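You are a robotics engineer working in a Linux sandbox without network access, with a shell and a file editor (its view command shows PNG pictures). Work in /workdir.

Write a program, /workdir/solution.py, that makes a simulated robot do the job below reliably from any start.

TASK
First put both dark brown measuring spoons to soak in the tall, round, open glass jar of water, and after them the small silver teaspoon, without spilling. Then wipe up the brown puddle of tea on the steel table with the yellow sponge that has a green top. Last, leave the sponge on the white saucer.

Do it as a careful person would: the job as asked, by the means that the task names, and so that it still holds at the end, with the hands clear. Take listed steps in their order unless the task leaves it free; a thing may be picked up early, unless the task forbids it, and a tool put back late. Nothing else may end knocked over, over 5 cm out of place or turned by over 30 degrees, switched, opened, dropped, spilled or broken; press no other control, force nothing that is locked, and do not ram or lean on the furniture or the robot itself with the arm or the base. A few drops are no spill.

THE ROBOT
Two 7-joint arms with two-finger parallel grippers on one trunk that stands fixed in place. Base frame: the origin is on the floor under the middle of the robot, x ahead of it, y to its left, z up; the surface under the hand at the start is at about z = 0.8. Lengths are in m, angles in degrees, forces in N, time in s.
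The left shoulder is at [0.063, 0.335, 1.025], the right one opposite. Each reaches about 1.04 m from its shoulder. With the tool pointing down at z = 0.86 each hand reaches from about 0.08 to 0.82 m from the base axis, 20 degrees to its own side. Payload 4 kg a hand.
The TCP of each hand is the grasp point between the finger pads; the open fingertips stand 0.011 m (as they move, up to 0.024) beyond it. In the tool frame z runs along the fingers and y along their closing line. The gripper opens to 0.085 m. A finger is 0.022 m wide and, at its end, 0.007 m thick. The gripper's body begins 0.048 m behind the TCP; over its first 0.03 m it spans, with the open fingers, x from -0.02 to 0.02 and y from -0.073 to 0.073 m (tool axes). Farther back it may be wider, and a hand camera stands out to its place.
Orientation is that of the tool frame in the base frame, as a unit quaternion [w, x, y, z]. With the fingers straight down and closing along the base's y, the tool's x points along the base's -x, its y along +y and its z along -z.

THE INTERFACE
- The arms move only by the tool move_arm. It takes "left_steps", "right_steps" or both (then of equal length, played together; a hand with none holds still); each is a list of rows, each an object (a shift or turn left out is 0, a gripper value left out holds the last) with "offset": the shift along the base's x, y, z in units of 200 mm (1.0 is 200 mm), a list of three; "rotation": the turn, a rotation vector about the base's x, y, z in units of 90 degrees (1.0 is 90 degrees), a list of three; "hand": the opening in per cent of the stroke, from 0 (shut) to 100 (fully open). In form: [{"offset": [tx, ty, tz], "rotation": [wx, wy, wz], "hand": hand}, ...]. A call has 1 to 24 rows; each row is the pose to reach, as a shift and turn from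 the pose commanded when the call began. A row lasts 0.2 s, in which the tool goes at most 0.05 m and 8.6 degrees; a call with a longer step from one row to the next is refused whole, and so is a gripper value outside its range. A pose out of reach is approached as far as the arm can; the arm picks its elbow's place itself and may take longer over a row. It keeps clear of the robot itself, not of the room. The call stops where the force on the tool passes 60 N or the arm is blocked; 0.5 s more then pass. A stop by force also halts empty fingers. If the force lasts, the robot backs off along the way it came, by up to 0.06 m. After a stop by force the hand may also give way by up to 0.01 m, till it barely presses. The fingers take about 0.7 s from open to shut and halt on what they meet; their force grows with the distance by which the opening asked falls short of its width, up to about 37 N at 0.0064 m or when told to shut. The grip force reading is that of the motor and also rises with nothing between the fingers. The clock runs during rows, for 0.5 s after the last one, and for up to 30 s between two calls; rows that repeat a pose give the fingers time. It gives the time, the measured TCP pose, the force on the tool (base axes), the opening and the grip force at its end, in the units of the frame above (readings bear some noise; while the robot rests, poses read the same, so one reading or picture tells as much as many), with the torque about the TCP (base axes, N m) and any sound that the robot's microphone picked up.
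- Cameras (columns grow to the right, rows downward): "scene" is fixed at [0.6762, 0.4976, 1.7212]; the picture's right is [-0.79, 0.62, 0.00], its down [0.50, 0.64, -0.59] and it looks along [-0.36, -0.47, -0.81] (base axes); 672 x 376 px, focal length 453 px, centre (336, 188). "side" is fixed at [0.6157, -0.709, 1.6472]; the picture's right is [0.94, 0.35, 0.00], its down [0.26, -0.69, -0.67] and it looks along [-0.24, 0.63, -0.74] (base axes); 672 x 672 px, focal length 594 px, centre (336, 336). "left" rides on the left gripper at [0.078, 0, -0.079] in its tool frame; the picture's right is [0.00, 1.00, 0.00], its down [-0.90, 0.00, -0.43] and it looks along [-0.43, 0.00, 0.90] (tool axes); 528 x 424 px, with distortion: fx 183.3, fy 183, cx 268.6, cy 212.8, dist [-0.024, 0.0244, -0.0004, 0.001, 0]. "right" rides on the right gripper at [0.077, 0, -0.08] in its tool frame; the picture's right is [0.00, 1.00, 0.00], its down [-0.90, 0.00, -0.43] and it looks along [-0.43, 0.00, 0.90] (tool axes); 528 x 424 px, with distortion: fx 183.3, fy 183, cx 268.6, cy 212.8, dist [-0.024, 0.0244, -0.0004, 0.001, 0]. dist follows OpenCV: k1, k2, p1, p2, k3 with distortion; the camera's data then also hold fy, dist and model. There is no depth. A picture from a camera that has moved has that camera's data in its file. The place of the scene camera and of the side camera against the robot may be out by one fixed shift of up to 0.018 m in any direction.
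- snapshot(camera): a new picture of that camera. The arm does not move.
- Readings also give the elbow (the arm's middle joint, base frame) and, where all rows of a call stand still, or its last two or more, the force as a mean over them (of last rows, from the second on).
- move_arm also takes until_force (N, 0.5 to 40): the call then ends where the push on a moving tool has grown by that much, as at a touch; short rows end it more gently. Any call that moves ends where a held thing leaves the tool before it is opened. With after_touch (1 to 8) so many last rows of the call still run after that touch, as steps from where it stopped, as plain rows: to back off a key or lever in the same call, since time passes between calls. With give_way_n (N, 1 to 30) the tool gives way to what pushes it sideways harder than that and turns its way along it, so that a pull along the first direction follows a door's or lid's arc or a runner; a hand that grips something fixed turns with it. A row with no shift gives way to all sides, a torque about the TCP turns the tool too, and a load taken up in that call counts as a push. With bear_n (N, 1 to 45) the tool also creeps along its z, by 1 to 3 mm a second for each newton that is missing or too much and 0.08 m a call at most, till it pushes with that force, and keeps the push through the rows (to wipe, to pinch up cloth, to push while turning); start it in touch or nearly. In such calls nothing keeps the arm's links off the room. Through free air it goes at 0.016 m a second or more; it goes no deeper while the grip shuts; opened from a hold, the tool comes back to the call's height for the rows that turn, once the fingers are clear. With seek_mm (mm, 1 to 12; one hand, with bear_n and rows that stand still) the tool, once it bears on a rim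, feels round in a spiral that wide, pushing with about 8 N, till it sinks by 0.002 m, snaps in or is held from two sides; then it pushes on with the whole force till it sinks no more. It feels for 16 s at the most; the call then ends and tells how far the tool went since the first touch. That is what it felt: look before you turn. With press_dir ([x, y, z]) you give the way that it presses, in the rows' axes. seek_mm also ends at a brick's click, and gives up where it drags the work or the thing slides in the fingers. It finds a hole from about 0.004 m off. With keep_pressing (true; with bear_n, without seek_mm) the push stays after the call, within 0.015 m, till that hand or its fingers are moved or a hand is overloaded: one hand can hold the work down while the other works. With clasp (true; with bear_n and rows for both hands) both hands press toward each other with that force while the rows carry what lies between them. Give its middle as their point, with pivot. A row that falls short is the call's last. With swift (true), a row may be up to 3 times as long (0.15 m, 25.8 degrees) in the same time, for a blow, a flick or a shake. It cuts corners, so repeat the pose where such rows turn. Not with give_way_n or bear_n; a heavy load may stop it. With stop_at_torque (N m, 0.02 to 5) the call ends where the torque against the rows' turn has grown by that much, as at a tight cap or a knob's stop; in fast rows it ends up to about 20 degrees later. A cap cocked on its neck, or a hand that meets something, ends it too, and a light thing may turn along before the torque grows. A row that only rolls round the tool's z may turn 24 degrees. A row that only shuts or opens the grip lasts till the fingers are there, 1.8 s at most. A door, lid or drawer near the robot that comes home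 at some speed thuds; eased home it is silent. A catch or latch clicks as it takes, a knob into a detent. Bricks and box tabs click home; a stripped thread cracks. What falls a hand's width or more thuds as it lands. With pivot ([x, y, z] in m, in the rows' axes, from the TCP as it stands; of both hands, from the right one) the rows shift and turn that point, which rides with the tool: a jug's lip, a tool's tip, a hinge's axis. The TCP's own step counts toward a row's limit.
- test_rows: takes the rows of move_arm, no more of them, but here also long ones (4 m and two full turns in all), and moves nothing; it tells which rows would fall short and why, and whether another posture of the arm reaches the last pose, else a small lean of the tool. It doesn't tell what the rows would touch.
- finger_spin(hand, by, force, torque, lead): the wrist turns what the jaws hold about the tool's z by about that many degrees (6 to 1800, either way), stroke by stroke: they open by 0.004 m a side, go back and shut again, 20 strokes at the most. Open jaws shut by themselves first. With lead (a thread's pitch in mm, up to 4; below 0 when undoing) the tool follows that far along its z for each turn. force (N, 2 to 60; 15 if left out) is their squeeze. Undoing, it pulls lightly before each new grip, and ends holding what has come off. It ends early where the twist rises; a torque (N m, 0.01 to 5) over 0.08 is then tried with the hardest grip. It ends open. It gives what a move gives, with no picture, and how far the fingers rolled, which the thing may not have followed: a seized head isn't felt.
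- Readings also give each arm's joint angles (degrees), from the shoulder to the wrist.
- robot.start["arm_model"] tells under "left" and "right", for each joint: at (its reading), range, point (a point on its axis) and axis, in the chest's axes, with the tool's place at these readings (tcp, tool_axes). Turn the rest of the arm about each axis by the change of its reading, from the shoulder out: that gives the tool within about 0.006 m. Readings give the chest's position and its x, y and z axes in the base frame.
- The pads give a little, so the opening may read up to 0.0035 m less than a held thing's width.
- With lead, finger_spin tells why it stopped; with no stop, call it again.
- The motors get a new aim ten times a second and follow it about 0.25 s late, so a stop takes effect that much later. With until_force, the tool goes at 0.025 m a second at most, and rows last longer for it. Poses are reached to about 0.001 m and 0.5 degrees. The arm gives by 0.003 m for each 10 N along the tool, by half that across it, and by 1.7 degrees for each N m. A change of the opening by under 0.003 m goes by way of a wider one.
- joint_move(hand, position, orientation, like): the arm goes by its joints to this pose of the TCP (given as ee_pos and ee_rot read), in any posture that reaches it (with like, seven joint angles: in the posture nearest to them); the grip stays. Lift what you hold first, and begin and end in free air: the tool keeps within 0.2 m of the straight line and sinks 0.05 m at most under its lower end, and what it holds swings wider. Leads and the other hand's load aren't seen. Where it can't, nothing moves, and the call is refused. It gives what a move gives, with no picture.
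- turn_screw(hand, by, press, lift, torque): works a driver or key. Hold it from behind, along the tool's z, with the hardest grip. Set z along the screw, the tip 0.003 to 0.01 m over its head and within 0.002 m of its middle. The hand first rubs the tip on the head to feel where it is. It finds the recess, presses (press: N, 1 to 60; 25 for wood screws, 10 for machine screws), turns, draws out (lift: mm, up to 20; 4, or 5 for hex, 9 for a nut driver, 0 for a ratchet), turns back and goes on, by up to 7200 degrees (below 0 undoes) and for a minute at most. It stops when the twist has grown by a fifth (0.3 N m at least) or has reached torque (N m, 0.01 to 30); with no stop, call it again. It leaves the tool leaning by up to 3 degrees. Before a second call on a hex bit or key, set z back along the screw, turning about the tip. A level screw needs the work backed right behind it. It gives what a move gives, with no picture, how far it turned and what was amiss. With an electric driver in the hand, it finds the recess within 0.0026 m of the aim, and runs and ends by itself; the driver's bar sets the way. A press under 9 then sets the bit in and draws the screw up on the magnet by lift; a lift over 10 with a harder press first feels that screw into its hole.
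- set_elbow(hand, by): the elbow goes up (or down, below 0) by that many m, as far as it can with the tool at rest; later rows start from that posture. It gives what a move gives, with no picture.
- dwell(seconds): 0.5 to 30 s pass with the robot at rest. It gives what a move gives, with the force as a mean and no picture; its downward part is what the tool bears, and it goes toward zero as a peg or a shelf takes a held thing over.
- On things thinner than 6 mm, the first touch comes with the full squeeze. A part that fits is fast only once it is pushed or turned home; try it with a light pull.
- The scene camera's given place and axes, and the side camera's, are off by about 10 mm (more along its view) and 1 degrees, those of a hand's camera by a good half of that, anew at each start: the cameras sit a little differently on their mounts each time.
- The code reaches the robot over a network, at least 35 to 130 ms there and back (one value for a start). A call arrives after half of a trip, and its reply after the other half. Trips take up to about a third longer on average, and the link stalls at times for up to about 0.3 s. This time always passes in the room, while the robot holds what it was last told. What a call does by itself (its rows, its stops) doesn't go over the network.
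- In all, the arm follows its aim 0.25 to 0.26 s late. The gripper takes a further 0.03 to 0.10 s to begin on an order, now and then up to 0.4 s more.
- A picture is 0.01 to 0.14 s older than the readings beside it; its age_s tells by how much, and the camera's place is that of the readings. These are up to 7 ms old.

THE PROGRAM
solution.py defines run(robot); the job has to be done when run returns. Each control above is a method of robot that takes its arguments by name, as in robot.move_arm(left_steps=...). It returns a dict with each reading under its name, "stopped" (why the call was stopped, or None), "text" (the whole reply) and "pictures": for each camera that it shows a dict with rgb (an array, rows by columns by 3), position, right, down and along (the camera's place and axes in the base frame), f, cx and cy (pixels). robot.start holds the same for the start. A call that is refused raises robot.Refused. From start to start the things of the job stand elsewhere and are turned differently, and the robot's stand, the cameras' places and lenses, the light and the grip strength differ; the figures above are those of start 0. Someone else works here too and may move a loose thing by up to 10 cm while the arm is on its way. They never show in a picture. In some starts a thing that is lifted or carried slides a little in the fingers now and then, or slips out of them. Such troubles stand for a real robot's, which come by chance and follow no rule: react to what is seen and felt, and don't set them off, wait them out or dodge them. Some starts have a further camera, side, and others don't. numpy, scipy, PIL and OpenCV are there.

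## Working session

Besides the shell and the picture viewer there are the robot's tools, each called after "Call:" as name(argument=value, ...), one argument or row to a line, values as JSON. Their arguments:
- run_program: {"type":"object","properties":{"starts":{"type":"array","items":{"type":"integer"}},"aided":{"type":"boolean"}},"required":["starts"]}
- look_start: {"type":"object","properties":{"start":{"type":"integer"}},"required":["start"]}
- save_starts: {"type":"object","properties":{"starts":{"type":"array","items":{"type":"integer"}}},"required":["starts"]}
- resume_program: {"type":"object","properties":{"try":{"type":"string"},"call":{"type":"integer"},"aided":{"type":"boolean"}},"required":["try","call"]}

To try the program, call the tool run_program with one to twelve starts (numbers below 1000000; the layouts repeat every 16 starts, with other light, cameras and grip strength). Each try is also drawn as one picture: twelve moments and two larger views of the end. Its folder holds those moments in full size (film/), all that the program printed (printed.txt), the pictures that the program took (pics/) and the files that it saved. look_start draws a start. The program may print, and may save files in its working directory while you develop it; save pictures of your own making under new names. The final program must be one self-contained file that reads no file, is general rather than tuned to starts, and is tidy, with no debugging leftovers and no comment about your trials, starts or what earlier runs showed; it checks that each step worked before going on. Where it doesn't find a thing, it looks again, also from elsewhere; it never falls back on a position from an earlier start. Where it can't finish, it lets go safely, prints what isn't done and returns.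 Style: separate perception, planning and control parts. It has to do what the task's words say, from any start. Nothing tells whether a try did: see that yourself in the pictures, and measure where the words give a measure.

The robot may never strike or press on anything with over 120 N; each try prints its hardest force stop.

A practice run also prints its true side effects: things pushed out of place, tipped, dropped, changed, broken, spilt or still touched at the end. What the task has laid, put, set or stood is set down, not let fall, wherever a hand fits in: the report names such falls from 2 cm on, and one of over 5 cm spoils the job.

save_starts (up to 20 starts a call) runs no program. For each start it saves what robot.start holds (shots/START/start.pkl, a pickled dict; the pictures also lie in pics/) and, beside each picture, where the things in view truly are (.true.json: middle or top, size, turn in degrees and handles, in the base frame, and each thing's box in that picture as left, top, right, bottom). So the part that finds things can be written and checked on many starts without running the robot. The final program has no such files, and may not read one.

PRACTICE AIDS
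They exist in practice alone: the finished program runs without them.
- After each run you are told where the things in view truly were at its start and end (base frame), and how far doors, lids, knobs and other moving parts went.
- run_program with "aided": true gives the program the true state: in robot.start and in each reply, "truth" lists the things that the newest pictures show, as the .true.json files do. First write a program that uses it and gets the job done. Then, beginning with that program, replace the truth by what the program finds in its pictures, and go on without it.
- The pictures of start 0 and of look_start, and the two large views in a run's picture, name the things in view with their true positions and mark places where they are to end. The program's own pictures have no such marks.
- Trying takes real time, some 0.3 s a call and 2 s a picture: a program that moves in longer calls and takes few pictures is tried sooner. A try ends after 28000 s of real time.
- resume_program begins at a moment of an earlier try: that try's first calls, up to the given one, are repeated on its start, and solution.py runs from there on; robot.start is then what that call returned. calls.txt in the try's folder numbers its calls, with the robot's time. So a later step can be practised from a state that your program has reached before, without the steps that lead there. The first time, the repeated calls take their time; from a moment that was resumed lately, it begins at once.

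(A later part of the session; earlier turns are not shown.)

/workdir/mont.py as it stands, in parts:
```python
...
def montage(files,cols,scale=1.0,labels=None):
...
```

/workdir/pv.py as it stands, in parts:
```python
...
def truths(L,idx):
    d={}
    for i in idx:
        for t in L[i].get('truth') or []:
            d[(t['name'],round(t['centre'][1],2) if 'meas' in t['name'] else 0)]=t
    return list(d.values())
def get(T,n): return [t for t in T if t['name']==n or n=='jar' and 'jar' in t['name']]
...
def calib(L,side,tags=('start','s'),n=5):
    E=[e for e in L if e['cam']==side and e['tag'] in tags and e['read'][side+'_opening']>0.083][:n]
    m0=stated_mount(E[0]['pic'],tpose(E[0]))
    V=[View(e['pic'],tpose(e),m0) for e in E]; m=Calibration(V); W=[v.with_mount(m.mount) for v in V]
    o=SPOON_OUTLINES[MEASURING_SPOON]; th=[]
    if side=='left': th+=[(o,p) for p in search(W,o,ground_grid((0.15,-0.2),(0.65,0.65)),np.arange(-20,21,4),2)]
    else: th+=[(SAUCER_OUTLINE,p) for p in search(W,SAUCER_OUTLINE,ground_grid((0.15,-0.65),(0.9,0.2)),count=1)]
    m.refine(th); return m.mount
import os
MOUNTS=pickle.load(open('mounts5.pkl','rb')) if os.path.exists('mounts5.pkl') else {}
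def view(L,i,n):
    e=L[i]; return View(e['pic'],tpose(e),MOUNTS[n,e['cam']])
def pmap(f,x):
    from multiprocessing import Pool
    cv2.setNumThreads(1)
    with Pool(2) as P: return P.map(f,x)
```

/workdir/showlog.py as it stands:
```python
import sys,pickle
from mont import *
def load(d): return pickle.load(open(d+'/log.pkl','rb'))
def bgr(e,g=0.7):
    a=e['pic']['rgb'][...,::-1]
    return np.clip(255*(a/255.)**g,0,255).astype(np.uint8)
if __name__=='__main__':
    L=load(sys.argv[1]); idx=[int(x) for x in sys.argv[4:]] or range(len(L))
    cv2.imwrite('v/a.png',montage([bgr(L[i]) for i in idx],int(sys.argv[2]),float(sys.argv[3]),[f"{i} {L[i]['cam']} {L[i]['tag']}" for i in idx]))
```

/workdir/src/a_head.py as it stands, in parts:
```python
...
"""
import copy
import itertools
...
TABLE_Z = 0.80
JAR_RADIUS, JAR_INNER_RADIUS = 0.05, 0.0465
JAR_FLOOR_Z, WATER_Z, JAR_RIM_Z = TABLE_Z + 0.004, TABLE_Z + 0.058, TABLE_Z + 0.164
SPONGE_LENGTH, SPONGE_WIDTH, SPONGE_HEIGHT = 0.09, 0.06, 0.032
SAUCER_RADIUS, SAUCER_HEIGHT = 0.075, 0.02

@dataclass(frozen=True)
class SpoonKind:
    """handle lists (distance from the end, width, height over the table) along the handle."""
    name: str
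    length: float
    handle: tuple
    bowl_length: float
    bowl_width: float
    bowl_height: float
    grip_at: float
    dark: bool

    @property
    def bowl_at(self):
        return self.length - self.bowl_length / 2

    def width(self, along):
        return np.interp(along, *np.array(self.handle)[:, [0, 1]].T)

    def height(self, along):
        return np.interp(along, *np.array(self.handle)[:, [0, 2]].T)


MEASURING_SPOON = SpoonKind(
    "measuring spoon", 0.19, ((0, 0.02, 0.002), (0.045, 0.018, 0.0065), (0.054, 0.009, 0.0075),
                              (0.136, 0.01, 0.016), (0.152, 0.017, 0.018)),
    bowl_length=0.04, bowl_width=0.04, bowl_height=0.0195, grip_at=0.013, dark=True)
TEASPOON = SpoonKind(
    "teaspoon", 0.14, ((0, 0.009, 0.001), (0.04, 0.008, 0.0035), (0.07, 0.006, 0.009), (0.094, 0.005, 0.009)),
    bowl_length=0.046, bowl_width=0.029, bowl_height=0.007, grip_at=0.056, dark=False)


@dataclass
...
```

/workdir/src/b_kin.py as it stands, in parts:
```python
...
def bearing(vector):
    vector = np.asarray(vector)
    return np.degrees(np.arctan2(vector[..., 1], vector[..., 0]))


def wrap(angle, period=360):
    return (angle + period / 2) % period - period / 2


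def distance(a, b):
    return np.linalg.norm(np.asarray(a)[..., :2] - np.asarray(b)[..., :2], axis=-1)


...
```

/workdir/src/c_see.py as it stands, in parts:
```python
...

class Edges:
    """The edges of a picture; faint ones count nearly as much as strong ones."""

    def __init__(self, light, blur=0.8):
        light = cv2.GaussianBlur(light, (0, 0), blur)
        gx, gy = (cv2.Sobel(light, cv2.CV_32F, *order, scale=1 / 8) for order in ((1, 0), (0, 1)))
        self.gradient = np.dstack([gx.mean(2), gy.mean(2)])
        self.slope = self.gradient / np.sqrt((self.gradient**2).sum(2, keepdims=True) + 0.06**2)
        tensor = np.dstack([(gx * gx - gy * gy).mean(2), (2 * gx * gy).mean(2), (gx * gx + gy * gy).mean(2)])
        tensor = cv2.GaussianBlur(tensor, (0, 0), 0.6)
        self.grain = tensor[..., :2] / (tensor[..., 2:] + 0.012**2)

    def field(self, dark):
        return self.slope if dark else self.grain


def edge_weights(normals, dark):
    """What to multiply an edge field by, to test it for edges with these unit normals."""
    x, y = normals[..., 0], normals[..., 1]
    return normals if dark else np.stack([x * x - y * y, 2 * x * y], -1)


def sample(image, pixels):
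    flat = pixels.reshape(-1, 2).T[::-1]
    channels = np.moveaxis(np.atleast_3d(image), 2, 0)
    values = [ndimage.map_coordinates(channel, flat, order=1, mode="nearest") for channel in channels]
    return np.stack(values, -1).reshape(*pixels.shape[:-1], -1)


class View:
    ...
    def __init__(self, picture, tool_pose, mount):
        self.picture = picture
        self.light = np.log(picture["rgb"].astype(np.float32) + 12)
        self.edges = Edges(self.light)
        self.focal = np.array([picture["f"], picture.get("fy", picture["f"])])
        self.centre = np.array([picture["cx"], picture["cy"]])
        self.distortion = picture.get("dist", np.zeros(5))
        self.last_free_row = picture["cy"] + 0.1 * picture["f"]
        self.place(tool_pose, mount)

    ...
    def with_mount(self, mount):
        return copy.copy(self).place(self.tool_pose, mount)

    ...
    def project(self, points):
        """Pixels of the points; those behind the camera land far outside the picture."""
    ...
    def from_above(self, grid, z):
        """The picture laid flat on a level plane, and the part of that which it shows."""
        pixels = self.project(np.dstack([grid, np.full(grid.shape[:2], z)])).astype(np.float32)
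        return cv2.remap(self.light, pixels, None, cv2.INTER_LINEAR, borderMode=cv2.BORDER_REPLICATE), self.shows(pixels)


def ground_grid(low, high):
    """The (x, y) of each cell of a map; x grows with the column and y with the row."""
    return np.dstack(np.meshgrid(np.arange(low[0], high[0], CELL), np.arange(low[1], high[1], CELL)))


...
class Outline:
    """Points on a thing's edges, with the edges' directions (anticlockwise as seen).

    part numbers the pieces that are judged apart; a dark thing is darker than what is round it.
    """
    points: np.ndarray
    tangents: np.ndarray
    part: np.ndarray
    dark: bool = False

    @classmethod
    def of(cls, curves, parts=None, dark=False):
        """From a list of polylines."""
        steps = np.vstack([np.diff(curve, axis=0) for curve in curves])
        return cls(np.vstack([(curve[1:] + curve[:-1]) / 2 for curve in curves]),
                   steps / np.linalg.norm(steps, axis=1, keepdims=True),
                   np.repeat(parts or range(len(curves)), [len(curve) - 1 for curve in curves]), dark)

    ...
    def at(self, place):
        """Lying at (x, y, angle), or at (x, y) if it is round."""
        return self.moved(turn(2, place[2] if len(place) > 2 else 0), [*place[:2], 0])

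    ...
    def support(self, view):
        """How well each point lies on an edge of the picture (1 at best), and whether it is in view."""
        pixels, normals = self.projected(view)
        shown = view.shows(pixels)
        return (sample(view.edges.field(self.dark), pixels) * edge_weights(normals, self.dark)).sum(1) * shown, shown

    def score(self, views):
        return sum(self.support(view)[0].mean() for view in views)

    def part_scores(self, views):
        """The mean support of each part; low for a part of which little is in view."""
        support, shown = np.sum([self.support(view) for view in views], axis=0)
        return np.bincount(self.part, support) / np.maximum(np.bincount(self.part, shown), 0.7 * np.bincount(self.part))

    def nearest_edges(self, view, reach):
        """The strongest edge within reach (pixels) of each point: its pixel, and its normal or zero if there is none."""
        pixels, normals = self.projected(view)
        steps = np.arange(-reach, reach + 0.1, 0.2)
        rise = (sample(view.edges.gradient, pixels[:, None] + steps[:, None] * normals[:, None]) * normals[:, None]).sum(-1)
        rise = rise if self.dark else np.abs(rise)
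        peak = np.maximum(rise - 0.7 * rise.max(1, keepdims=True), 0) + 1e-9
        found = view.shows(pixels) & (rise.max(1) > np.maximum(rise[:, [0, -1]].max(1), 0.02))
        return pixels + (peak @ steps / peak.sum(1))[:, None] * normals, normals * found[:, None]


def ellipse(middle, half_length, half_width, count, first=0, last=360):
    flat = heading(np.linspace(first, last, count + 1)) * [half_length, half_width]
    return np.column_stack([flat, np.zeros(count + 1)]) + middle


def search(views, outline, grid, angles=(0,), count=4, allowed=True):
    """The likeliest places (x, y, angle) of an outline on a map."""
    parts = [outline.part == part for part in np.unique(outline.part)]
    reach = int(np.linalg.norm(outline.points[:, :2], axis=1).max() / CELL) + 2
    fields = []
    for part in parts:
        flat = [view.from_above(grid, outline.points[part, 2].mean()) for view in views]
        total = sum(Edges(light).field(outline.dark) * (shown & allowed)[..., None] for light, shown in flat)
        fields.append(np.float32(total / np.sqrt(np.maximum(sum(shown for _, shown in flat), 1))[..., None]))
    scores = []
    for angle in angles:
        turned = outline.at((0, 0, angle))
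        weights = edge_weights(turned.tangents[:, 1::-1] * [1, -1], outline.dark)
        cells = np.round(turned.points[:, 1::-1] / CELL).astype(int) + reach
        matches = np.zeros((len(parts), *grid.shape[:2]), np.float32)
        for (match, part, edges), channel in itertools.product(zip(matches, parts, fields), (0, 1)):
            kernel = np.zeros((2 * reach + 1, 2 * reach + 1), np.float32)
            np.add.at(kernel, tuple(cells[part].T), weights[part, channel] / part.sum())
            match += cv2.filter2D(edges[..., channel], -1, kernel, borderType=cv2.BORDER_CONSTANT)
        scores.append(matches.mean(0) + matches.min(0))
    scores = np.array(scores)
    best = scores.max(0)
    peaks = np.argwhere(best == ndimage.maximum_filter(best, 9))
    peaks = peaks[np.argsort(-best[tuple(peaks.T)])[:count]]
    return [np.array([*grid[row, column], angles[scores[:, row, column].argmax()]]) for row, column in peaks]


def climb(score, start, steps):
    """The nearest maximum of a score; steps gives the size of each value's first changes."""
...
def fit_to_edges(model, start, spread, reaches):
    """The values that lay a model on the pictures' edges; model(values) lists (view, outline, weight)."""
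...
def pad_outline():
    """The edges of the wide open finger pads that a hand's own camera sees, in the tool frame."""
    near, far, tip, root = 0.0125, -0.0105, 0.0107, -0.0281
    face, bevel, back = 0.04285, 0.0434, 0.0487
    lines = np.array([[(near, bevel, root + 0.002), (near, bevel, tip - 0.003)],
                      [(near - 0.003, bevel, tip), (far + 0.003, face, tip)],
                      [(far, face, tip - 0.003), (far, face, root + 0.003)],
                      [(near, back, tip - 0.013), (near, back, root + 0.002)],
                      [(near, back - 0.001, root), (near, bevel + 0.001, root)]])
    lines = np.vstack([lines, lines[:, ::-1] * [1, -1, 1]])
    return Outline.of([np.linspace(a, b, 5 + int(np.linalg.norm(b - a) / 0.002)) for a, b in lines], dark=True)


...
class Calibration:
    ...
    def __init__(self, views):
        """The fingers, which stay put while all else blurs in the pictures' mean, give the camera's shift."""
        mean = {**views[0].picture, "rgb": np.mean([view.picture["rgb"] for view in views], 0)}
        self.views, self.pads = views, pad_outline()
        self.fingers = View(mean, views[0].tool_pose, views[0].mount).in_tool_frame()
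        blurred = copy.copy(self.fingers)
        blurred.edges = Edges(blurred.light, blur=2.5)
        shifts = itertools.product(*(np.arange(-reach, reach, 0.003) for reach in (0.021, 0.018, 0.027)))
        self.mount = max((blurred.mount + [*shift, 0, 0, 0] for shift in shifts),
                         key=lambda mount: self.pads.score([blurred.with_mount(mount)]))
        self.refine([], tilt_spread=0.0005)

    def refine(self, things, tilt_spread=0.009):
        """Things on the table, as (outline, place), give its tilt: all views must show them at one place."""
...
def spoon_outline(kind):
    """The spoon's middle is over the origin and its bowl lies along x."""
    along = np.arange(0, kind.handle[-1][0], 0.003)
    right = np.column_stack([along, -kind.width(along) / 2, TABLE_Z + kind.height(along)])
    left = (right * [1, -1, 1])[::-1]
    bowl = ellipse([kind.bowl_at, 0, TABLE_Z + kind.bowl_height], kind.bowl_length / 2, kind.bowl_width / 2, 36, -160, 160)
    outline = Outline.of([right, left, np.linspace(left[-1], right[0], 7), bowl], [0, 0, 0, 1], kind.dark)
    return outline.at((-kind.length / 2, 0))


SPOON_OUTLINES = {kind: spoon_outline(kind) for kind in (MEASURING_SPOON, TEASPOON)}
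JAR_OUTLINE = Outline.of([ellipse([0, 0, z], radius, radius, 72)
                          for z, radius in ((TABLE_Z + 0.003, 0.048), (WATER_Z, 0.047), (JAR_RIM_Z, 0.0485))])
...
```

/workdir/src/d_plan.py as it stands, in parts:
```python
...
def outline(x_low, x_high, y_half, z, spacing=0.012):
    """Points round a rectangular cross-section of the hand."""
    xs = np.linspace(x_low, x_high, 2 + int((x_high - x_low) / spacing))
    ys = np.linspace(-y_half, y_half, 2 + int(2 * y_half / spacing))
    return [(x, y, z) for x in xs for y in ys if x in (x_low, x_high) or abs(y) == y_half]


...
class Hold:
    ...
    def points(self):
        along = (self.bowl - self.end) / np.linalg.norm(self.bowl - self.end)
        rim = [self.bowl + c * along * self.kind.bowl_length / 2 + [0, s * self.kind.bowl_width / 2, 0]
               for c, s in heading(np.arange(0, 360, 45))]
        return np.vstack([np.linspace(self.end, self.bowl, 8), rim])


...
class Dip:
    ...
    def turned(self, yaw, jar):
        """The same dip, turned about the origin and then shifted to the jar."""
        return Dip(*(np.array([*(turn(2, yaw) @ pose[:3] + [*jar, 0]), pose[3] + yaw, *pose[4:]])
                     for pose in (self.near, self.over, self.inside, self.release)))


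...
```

View /workdir/v/a.png

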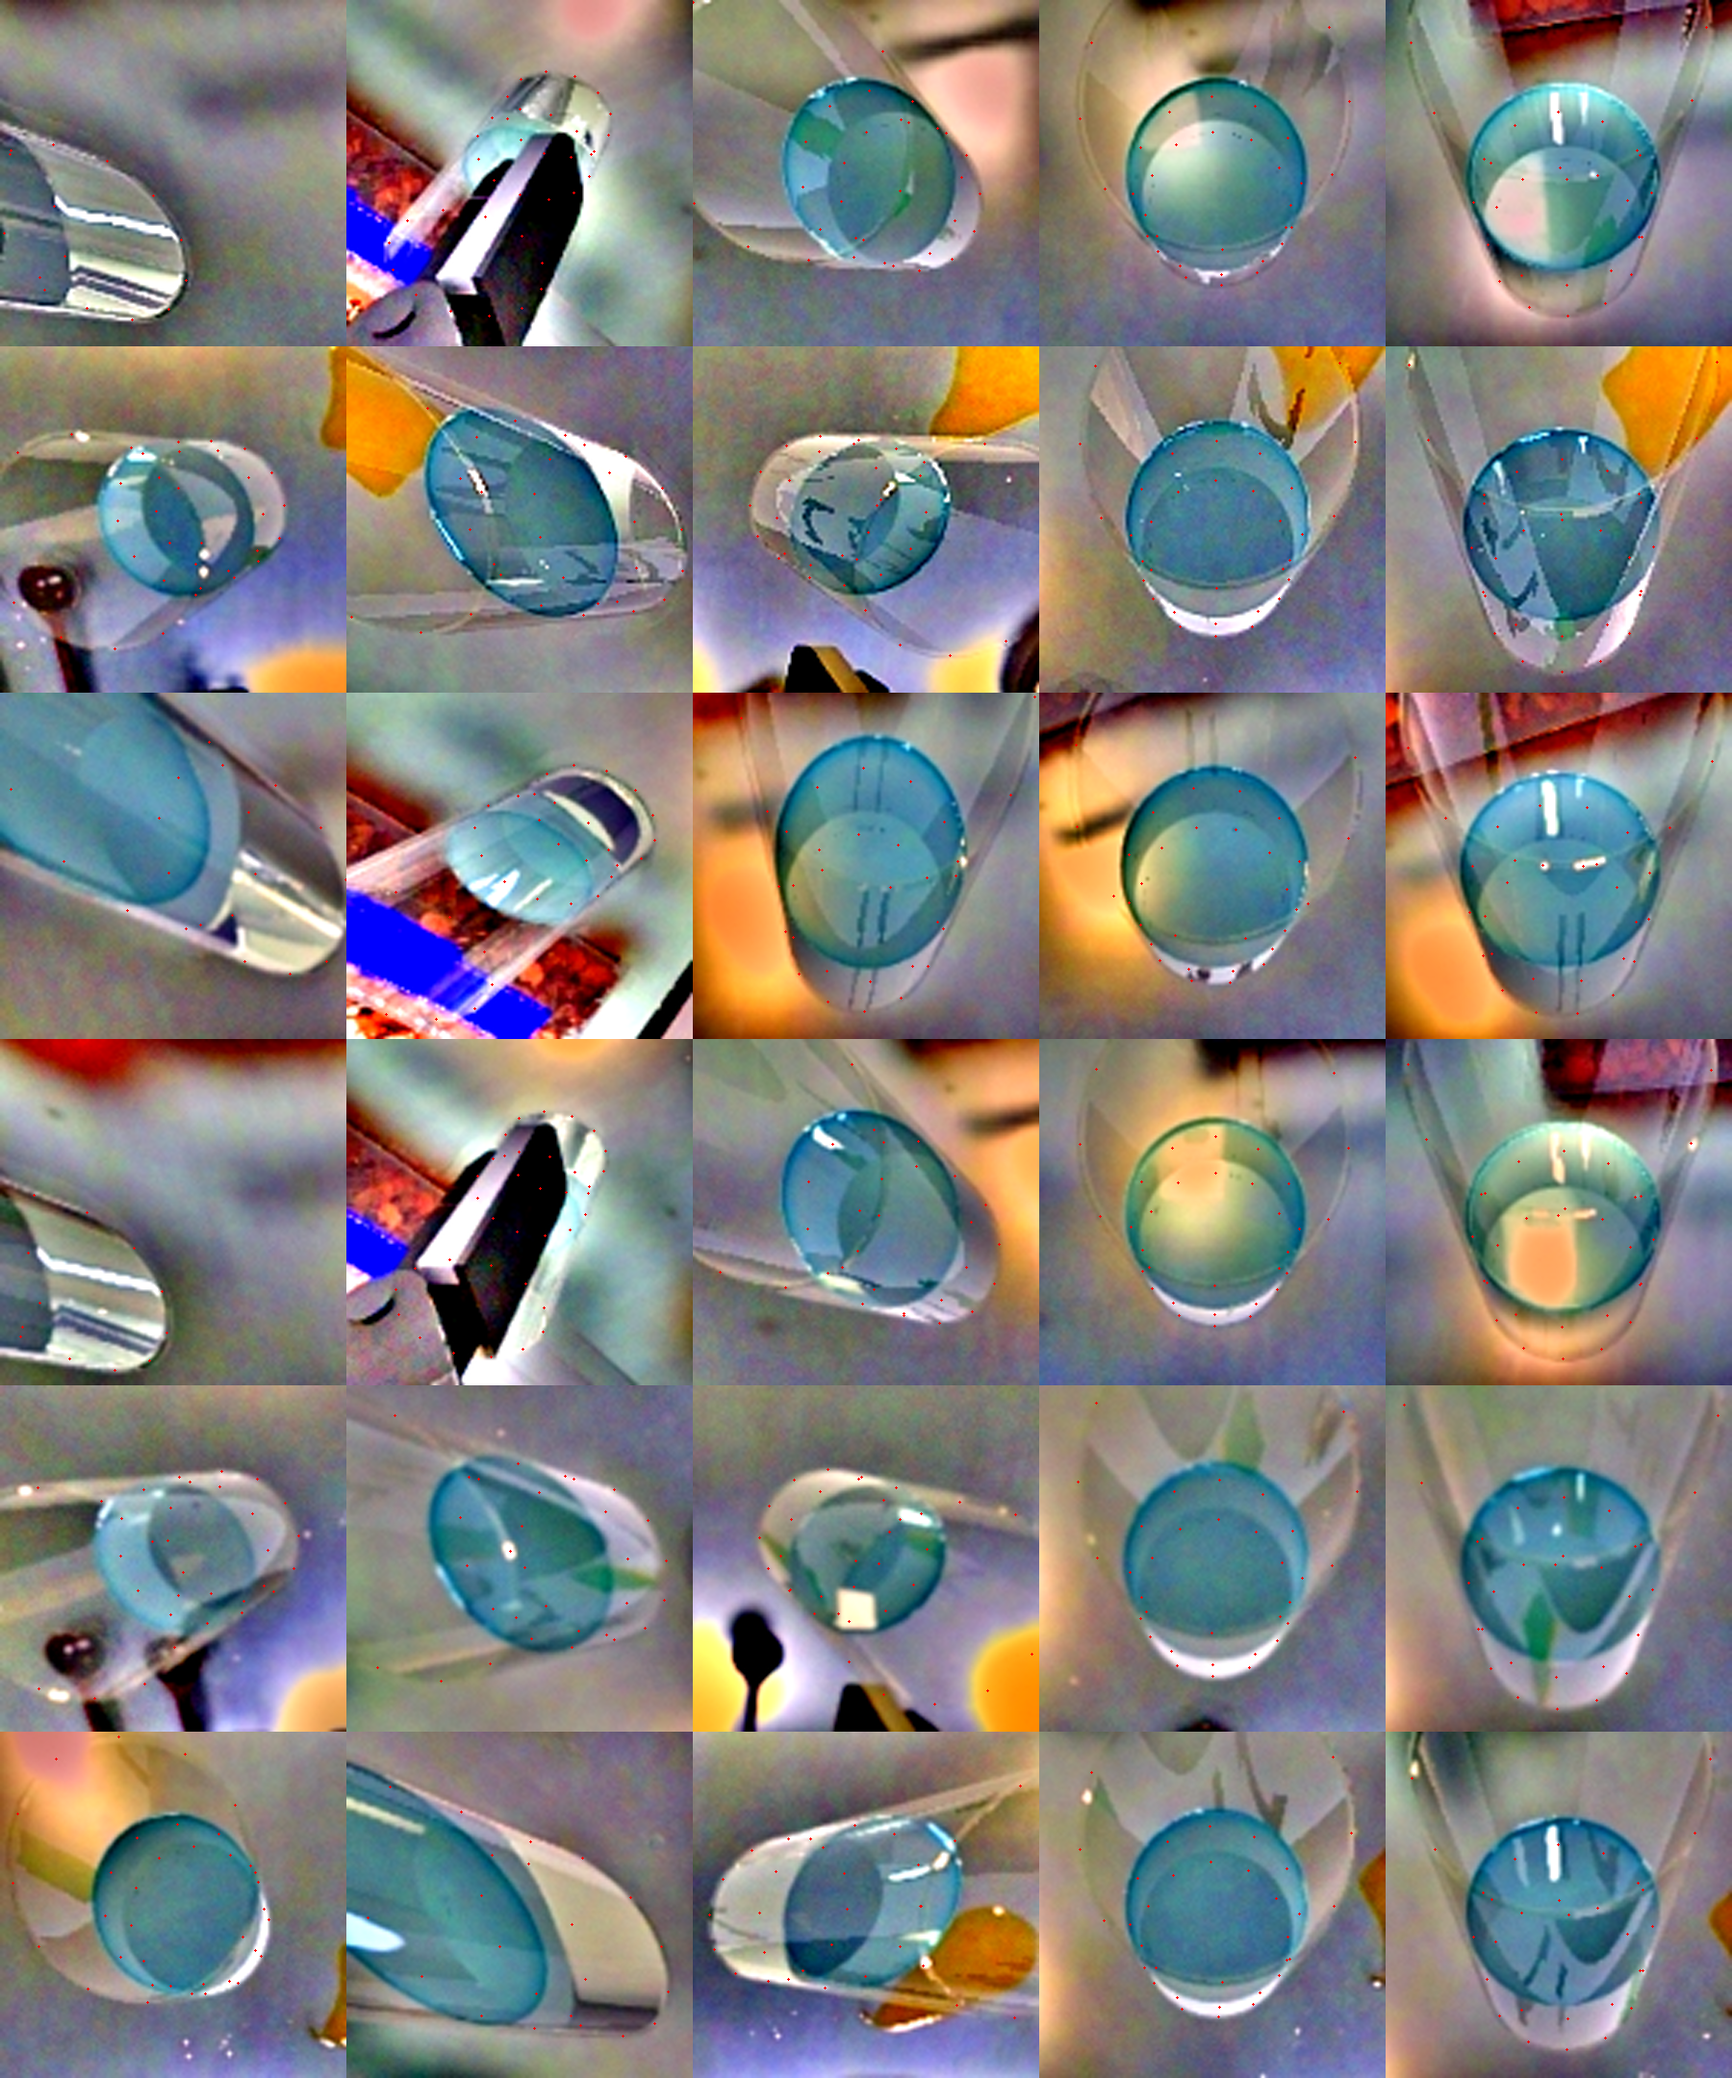

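```bash
cd /workdir && python - <<'E'
s=open('src/c_see.py').read()
a=s.index('class Edges:'); b=s.index('def sample(')
s=s[:a]+'''@dataclass(frozen=True)
class Cue:
    """What marks a thing's edge: a mix of log colours that is lower inside it or, with no mix, any contrast.

    Edges steeper than faint (per pixel) all count much alike.
    """
    mix: tuple
    faint: float
    blur: float = 0.8

    def edges(self, light):
        """The gradient, and the field that weights() is tested against."""
        channel = cv2.GaussianBlur(light @ np.float32(self.mix or (1 / 3,) * 3), (0, 0), self.blur)
        gx, gy = (cv2.Sobel(channel, cv2.CV_32F, *order, scale=1 / 8) for order in ((1, 0), (0, 1)))
        gradient = np.dstack([gx, gy])
        if self.mix:
            return gradient, gradient / np.sqrt(gx * gx + gy * gy + self.faint**2)[..., None]
        grain = cv2.GaussianBlur(np.dstack([gx * gx - gy * gy, 2 * gx * gy, gx * gx + gy * gy]), (0, 0), 0.6)
        return gradient, grain[..., :2] / (grain[..., 2:] + self.faint**2)

    def weights(self, normals):
        x, y = normals[..., 0], normals[..., 1]
        return normals if self.mix else np.stack([x * x - y * y, 2 * x * y], -1)


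DARK = Cue((1 / 3, 1 / 3, 1 / 3), 0.06)
WATER_BLUE = Cue((1, -0.5, -0.5), 0.008, blur=1.2)
GREEN = Cue((1, -1, 0), 0.04)
CONTRAST = Cue((), 0.012)


'''+s[b:]
s=s.replace("        self.edges = Edges(self.light)\n","        self.edges = functools.cache(lambda cue, light=self.light: cue.edges(light))\n")
s=s.replace('''    part numbers the pieces that are judged apart; a dark thing is darker than what is round it.
''','''    part numbers the pieces that are judged apart.
''').replace("    dark: bool = False\n","    cue: Cue\n").replace("def of(cls, curves, parts=None, dark=False)","def of(cls, curves, cue, parts=None)").replace("for curve in curves]), dark)","for curve in curves]), cue)")
s=s.replace("sample(view.edges.field(self.dark), pixels) * edge_weights(normals, self.dark)","sample(view.edges(self.cue)[1], pixels) * self.cue.weights(normals)")
s=s.replace("view.edges.gradient","view.edges(self.cue)[0]").replace("rise if self.dark else","rise if self.cue.mix else").replace(".max(1), 0.02))",".max(1), self.cue.faint / 2))")
s=s.replace("Edges(light).field(outline.dark)","outline.cue.edges(light)[1]").replace("edge_weights(turned.tangents[:, 1::-1] * [1, -1], outline.dark)","outline.cue.weights(turned.tangents[:, 1::-1] * [1, -1])")
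s=s.replace("for a, b in lines], dark=True)","for a, b in lines], DARK)")
a=s.index('        blurred = copy.copy(self.fingers)'); b=s.index('        self.refine([], tilt')
s=s[:a]+'''        roughly = replace(self.pads, cue=replace(DARK, blur=2.5))
        shifts = itertools.product(*(np.arange(-reach, reach, 0.003) for reach in (0.021, 0.018, 0.027)))
        self.mount = max((self.fingers.mount + [*shift, 0, 0, 0] for shift in shifts),
                         key=lambda mount: roughly.score([self.fingers.with_mount(mount)]))
'''+s[b:]
s=s.replace("bowl], [0, 0, 0, 1], kind.dark)","bowl], DARK if kind.dark else CONTRAST, [0, 0, 0, 1])")
a=s.index('JAR_OUTLINE =')
s=s[:a]+'''WATER_OUTLINE = Outline.of([ellipse([0, 0, WATER_Z], 0.047, 0.047, 72)], WATER_BLUE)
SAUCER_OUTLINE = Outline.of([ellipse([0, 0, TABLE_Z + SAUCER_HEIGHT], SAUCER_RADIUS, SAUCER_RADIUS, 90)], CONTRAST)
'''
open('src/c_see.py','w').write(s)
E
sed -i 's/^import copy/import copy\nimport functools/' src/a_head.py
cat > /tmp/t.py <<'E'
exec(open('pv.py').read())
def one(n):
    L=load(f'runs/007_start{n}'); off=len(L)-16; T=truths(L,range(4+off,16+off)); J=np.array(get(T,'jar')[0]['centre'][:2])
    V=[view(L,i+off,n) for i in(5,7,8,10,12,13)]
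    W=lambda p:Outline.of([ellipse(p[:3],p[3],p[3],72)],WATER_BLUE)
    p=max((climb(lambda p:W(p).score(V),[*J,z,0.047],[0.002,0.002,0.003,0.001]) for z in(0.85,0.86,0.87,0.88)),key=lambda p:W(p).score(V))
    q=fit_to_edges(lambda p:[(v,W(p),1) for v in V],p,np.full(4,0.01),(3,2))
    G=lambda z,r:Outline.of([ellipse([*J,z],r,r,72)],CONTRAST)
    rim=max(((z,r) for z in np.arange(0.955,0.975,0.001) for r in np.arange(0.044,0.054,0.0005)),key=lambda a:G(*a).score(V[-2:]))
    return f"{n} {((p[:2]-J)*1000).round(1)} {p[2]:.4f} {p[3]:.4f} | {((q[:2]-J)*1000).round(1)} {q[2]:.4f} {q[3]:.4f} {np.round([W(p).part_scores([v])[0] for v in V],2)} rim {np.round(rim,4)}"
print('\n'.join(pmap(one,range(12))))
E
time OMP_NUM_THREADS=1 python /tmp/t.py
```

```text
0 [ 0.1 -0.3] 0.8785 0.0471 | [ 0.3 -0.3] 0.8784 0.0473 [0.78 0.86 0.88 0.   0.81 0.89] rim [0.965 0.05 ]
1 [ 0.3 -1.3] 0.8770 0.0473 | [-0.  -0.7] 0.8787 0.0472 [0.35 0.76 0.32 0.77 0.78 0.82] rim [0.962 0.049]
2 [0.4 0.1] 0.8773 0.0476 | [-0.1 -0.1] 0.8781 0.0475 [0.01 0.   0.81 0.   0.86 0.89] rim [0.967 0.049]
3 [0.1 0.2] 0.8768 0.0474 | [-0.1  0.3] 0.8777 0.0474 [0.77 0.55 0.91 0.   0.8  0.84] rim [0.964 0.051]
4 [-0.1 -0.1] 0.8786 0.0471 | [-0. -0.] 0.8786 0.0472 [0.72 0.89 0.71 0.22 0.74 0.87] rim [0.961 0.049]
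5 [-0.  -0.6] 0.8793 0.0470 | [ 0.  -0.6] 0.8793 0.0471 [0.61 0.84 0.57 0.71 0.74 0.91] rim [0.963 0.049]
6 [ 0.1 -0.3] 0.8775 0.0474 | [ 0.2 -0. ] 0.8782 0.0474 [0.7  0.38 0.74 0.   0.83 0.89] rim [0.964 0.048]
7 [0.4 0.4] 0.8781 0.0474 | [0.1 0.1] 0.8784 0.0472 [0.55 0.37 0.86 0.   0.84 0.86] rim [0.965 0.05 ]
8 [1.2 0.6] 0.8754 0.0483 | [0.9 0.2] 0.8767 0.0478 [0.   0.   0.79 0.   0.86 0.78] rim [0.974 0.044]
9 [1.4 0.3] 0.8768 0.0474 | [ 1.1 -0. ] 0.8777 0.0475 [0.27 0.   0.68 0.   0.81 0.91] rim [0.961 0.05 ]
10 [-0.4  0.4] 0.8797 0.0468 | [-0.3  0.3] 0.8796 0.0469 [0.67 0.82 0.64 0.39 0.77 0.83] rim [0.965 0.049]
11 [ 0.5 -0.3] 0.8778 0.0473 | [-0.1 -0.2] 0.8784 0.0472 [0.8  0.77 0.76 0.   0.77 0.84] rim [0.966 0.049]
real	0m17.231s
user	0m31.190s
sys	0m0.680s
```

```bash
cd /workdir && sed -i 's/TABLE_Z + 0.058, TABLE_Z + 0.164/TABLE_Z + 0.078, TABLE_Z + 0.164/; s/^JAR_RADIUS, JAR_INNER_RADIUS = 0.05, 0.0465/JAR_RADIUS, JAR_INNER_RADIUS = 0.05, 0.047/' src/a_head.py && python - <<'E'
s=open('src/c_see.py').read()
a=s.index('WATER_OUTLINE =')
s=s[:a]+'''

def circle_outline(radius, z, cue):
    return Outline.of([ellipse([0, 0, z], radius, radius, 40, first, first + 180) for first in (0, 180)], cue)


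def sponge_outline():
    corners = np.array([[x * SPONGE_LENGTH / 2, y * SPONGE_WIDTH / 2, TABLE_Z + SPONGE_HEIGHT]
                        for x, y in ((-1, -1), (1, -1), (1, 1), (-1, 1), (-1, -1))])
    return Outline.of([np.linspace(a, b, 21)[2:-2] for a, b in itertools.pairwise(corners)], GREEN, [0, 1, 0, 1])


WATER_OUTLINE = circle_outline(0.0473, WATER_Z, WATER_BLUE)
SAUCER_OUTLINE = circle_outline(SAUCER_RADIUS, TABLE_Z + SAUCER_HEIGHT, CONTRAST)
SPONGE_OUTLINE = sponge_outline()
'''
open('src/c_see.py','w').write(s)
E
cat > /tmp/t.py <<'E'
exec(open('pv.py').read())
grid=ground_grid((0.15,-0.65),(0.95,0.65))
def one(n):
    L=load(f'runs/007_start{n}'); off=len(L)-16; T=truths(L,range(4+off,16+off)); R=[]
    V=[view(L,i+off,n) for i in range(4,11)]
    for name,o,ang,cnt in(('sponge',SPONGE_OUTLINE,np.arange(0,180,8),2),('saucer',SAUCER_OUTLINE,(0,),3),('jar',WATER_OUTLINE,(0,),3)):
        t0=time.time(); C=search(V,o,grid,ang,cnt); out=[]; t=get(T,name)[0]; e=np.array([*t['centre'][:2],0])
        if name=='sponge': k=np.array(t['corners'])[:,:2]; e[2]=bearing(max([k[1]-k[0],k[2]-k[1]],key=np.linalg.norm))
        for i,c in enumerate(C):
            p=climb(lambda p:o.at(p).score(V),c,[0.002,0.002,2])
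            out.append(f"{distance(e,p)*1000:.1f}/{wrap(p[2]-e[2],180):.0f} {o.at(p).part_scores(V).round(2)}")
        R.append(f'{name[:4]} {n} {time.time()-t0:.1f}s '+' | '.join(out))
    F=[v.from_above(grid,TABLE_Z) for v in V]
    S=np.array([np.where(m[...,None],l-l.mean(2,keepdims=True)-np.median((l-l.mean(2,keepdims=True))[m],0),np.nan) for l,m in F])
    M=np.nan_to_num(np.nanmedian(S,0)); y=M[...,1]-M[...,2]; lab,_=ndimage.label(y>0.12)
    R.append(str(n)+' '+' | '.join(f"{grid[lab==i].mean(0).round(2)} {(lab==i).sum()} y{np.median(y[lab==i]):.2f} r{np.median((M[...,0]-M[...,1])[lab==i]):.2f}" for i in range(1,lab.max()+1) if (lab==i).sum()>150))
    return R,np.clip(128+500*M,0,255).astype(np.uint8)[...,::-1]
O=pmap(one,range(12))
for r in zip(*[o[0] for o in O]): print('\n'.join(r))
cv2.imwrite('v/a.png',montage([o[1] for o in O],6,0.8))
E
time OMP_NUM_THREADS=1 python -W ignore /tmp/t.py
```

```text
spon 0 7.1s 1.0/-0 [0.85 0.81] | 21.1/86 [0.34 0.41]
spon 1 6.4s 1.8/0 [0.83 0.77] | 22.4/-88 [0.33 0.65]
spon 2 6.8s 2.1/-0 [0.75 0.68] | 21.1/89 [0.38 0.46]
spon 3 6.2s 2.4/-0 [0.6 0.8] | 20.5/-89 [0.42 0.46]
spon 4 7.4s 2.4/2 [0.61 0.7 ] | 21.4/90 [0.31 0.46]
spon 5 8.7s 0.4/-0 [0.85 0.66] | 23.3/90 [0.32 0.43]
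spon 6 7.6s 1.7/-1 [0.8  0.82] | 18.7/-90 [0.34 0.73]
spon 7 7.9s 1.3/-0 [0.74 0.8 ] | 314.3/2 [0.08 0.17]
spon 8 8.4s 0.8/-1 [0.62 0.74] | 21.1/-90 [0.29 0.35]
spon 9 7.5s 2.0/-0 [0.7  0.64] | 22.0/-89 [0.34 0.46]
spon 10 8.1s 2.5/2 [0.64 0.88] | 221.3/-51 [0.09 0.1 ]
spon 11 7.5s 1.4/1 [0.69 0.84] | 21.0/-89 [0.41 0.45]
sauc 0 1.7s 2.8/0 [0.9  0.91] | 266.9/2 [0.22 0.28] | 148.0/1 [0.26 0.27]
sauc 1 1.5s 2.7/2 [0.93 0.96] | 719.8/1 [0.26 0.24] | 461.2/-4 [0.24 0.19]
sauc 2 1.6s 2.7/0 [0.92 0.9 ] | 216.9/-4 [0.25 0.26] | 210.7/2 [0.25 0.23]
sauc 3 1.5s 1.0/2 [0.98 0.97] | 216.1/-1 [0.33 0.41] | 172.0/-7 [0.4 0.2]
sauc 4 2.3s 0.4/1 [0.99 0.98] | 150.0/0 [0.27 0.33] | 374.1/2 [0.29 0.39]
sauc 5 2.5s 1.3/-2 [0.98 0.98] | 365.0/0 [0.28 0.3 ] | 403.8/1 [0.26 0.27]
sauc 6 2.5s 0.1/1 [0.91 0.9 ] | 182.5/3 [0.32 0.4 ] | 148.2/-5 [0.51 0.24]
sauc 7 2.2s 0.8/1 [0.99 0.95] | 721.4/3 [0.4  0.38] | 686.4/-1 [0.33 0.32]
sauc 8 2.7s 0.3/1 [0.99 0.97] | 307.8/-4 [0.33 0.33] | 334.4/6 [0.21 0.32]
sauc 9 1.5s 1.0/-1 [0.99 0.99] | 376.3/1 [0.37 0.29] | 427.4/1 [0.34 0.34]
sauc 10 2.4s 0.9/3 [0.99 0.95] | 474.4/-1 [0.43 0.26] | 442.7/2 [0.28 0.3 ]
sauc 11 1.8s 0.6/1 [0.97 0.99] | 172.9/-2 [0.23 0.17] | 230.3/-0 [0.15 0.18]
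jar 0 1.3s 0.3/1 [0.86 0.83] | 509.8/0 [0.29 0.26] | 462.5/1 [0.27 0.23]
jar 1 1.4s 0.6/1 [0.79 0.76] | 163.3/0 [0.26 0.31] | 164.5/0 [0.22 0.24]
jar 2 1.5s 0.8/1 [0.84 0.75] | 546.5/-2 [0.23 0.28] | 545.9/-2 [0.19 0.31]
jar 3 1.7s 1.0/-2 [0.86 0.79] | 347.4/3 [0.36 0.21] | 364.6/1 [0.21 0.24]
jar 4 2.0s 0.4/2 [0.8  0.77] | 212.5/0 [0.28 0.17] | 200.3/2 [0.22 0.19]
jar 5 1.9s 0.5/0 [0.76 0.79] | 354.8/0 [0.24 0.23] | 368.1/2 [0.17 0.17]
jar 6 2.1s 1.1/2 [0.84 0.61] | 517.1/-2 [0.17 0.26] | 597.2/2 [0.17 0.2 ]
jar 7 1.9s 0.5/1 [0.87 0.79] | 517.8/-3 [0.27 0.28] | 515.0/-3 [0.23 0.21]
jar 8 2.1s 0.6/1 [0.82 0.79] | 448.2/3 [0.26 0.2 ] | 409.3/-1 [0.25 0.22]
jar 9 1.5s 0.6/2 [0.86 0.54] | 386.3/2 [0.25 0.16] | 238.7/1 [0.18 0.19]
jar 10 1.6s 0.4/0 [0.72 0.72] | 227.6/2 [0.18 0.22] | 189.1/-0 [0.17 0.19]
jar 11 1.6s 0.7/1 [0.84 0.79] | 242.2/0 [0.25 0.37] | 229.3/2 [0.25 0.36]
0 [ 0.3  -0.14] 1310 y0.30 r-0.33 | [ 0.59 -0.13] 726 y0.20 r0.08
1 [ 0.59 -0.13] 777 y0.19 r0.07 | [0.52 0.15] 1215 y0.30 r-0.35
2 [ 0.64 -0.13] 738 y0.20 r0.07 | [ 0.35 -0.07] 1416 y0.30 r-0.24
3 [ 0.64 -0.18] 717 y0.19 r0.07 | [ 0.46 -0.03] 1415 y0.30 r-0.13
4 [ 0.69 -0.07] 772 y0.18 r0.07 | [0.39 0.05] 1349 y0.31 r-0.34
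5 [ 0.64 -0.18] 723 y0.19 r0.07 | [ 0.42 -0.06] 1366 y0.30 r-0.32
6 [ 0.28 -0.17] 1363 y0.29 r-0.33 | [ 0.59 -0.13] 739 y0.20 r0.08
7 [ 0.69 -0.18] 721 y0.20 r0.08 | [ 0.44 -0.15] 1385 y0.30 r-0.35
8 [ 0.64 -0.13] 732 y0.20 r0.07 | [0.46 0.03] 1391 y0.30 r-0.34
9 [ 0.64 -0.08] 735 y0.20 r0.08 | [0.42 0.03] 1336 y0.31 r-0.34
10 [ 0.64 -0.13] 701 y0.19 r0.07 | [0.36 0.  ] 1456 y0.30 r-0.20
11 [ 0.49 -0.17] 1270 y0.30 r-0.35 | [ 0.64 -0.17] 746 y0.17 r0.06
real	1m16.068s
user	2m23.932s
sys	0m5.042s
```

View /workdir/v/a.png

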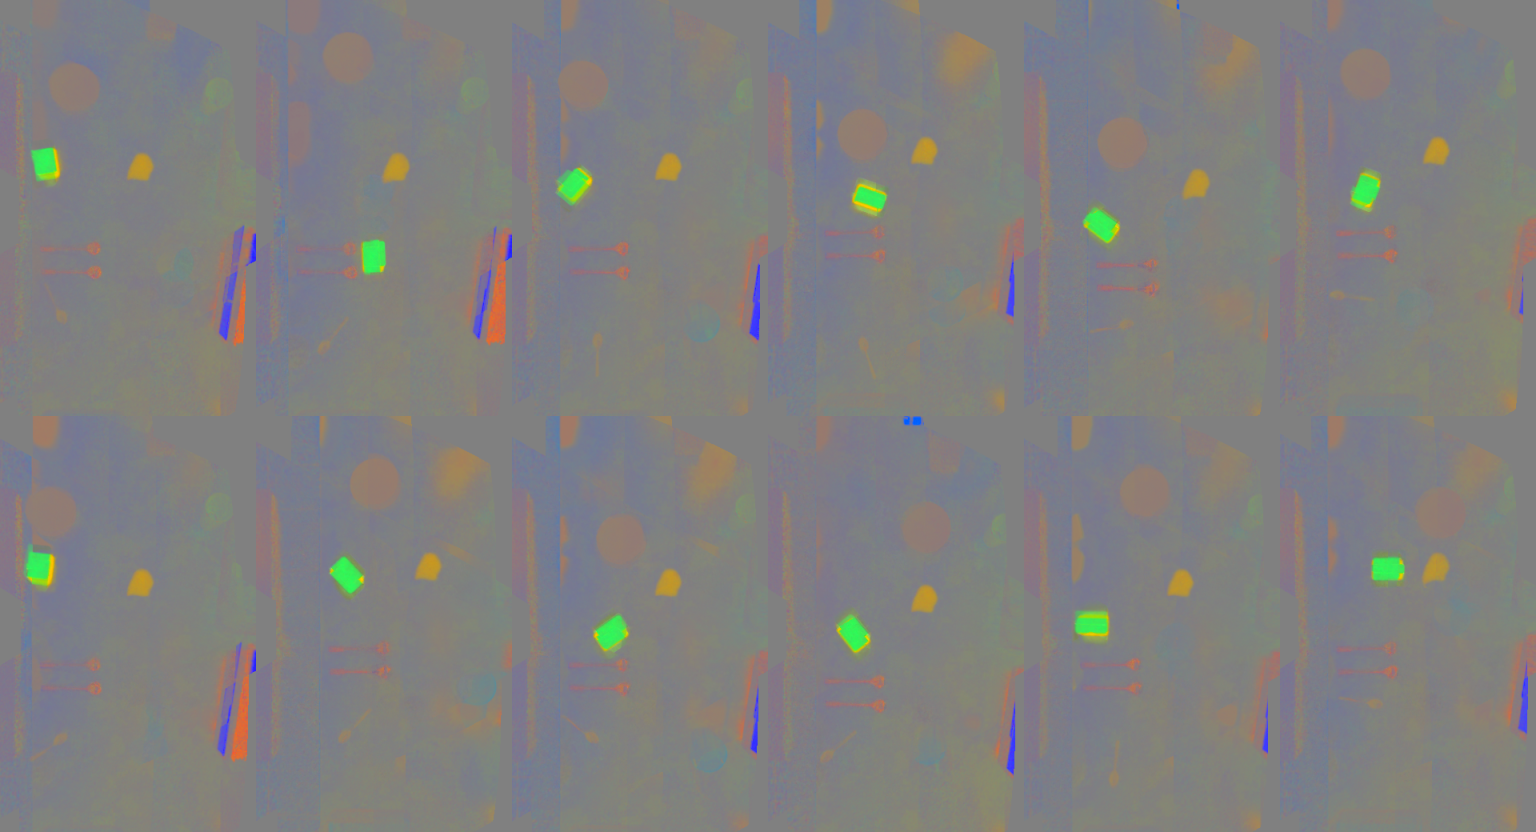

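```bash
cd /workdir && cat > /tmp/t.py <<'E'
exec(open('pv.py').read())
L=load('runs/008_start14')
for s in('left','right'): MOUNTS[14,s]=calib(L,s,('start','jar','watch'),2 if s=='left' else 3)
pickle.dump(MOUNTS,open('mounts5.pkl','wb'))
ims=[]
for n in(0,1,7,14):
    L=load(f'runs/008_start{n}'); T=truths(L,range(3,8)); J=get(T,'jar')[0]['centre']
    idx=[i for i,e in enumerate(L) if e['tag']=='jar'][1:4]+[i for i,e in enumerate(L) if e['tag']=='watch'][1:2]+[i for i,e in enumerate(L) if e['tag']=='watch3'][1:2]
    for i in idx:
        v=view(L,i,n); c=v.project(np.array([J[0],J[1],0.94 if L[i]['cam']=='left' else 1.0])); x,y=np.clip(c-90,0,[348,244]).astype(int)
        im=cv2.resize(bgr(L[i],0.6)[y:y+180,x:x+180],None,fx=2,fy=2,interpolation=cv2.INTER_CUBIC)
        for p in v.project(np.vstack([WATER_OUTLINE.at(J[:2]).points[::6],ellipse([*J[:2],JAR_RIM_Z],0.05,0.05,24)])): cv2.circle(im,tuple(np.round(((p-[x,y])*2+.5)).astype(int)),1,(0,0,255),-1)
        cv2.putText(im,f"{n} {i} {WATER_OUTLINE.at(J[:2]).part_scores([v]).round(2)}",(4,14),0,0.5,(0,255,255)); ims.append(im)
cv2.imwrite('v/a.png',montage(ims,5))
E
python /tmp/t.py
```

```text
(no output)
```

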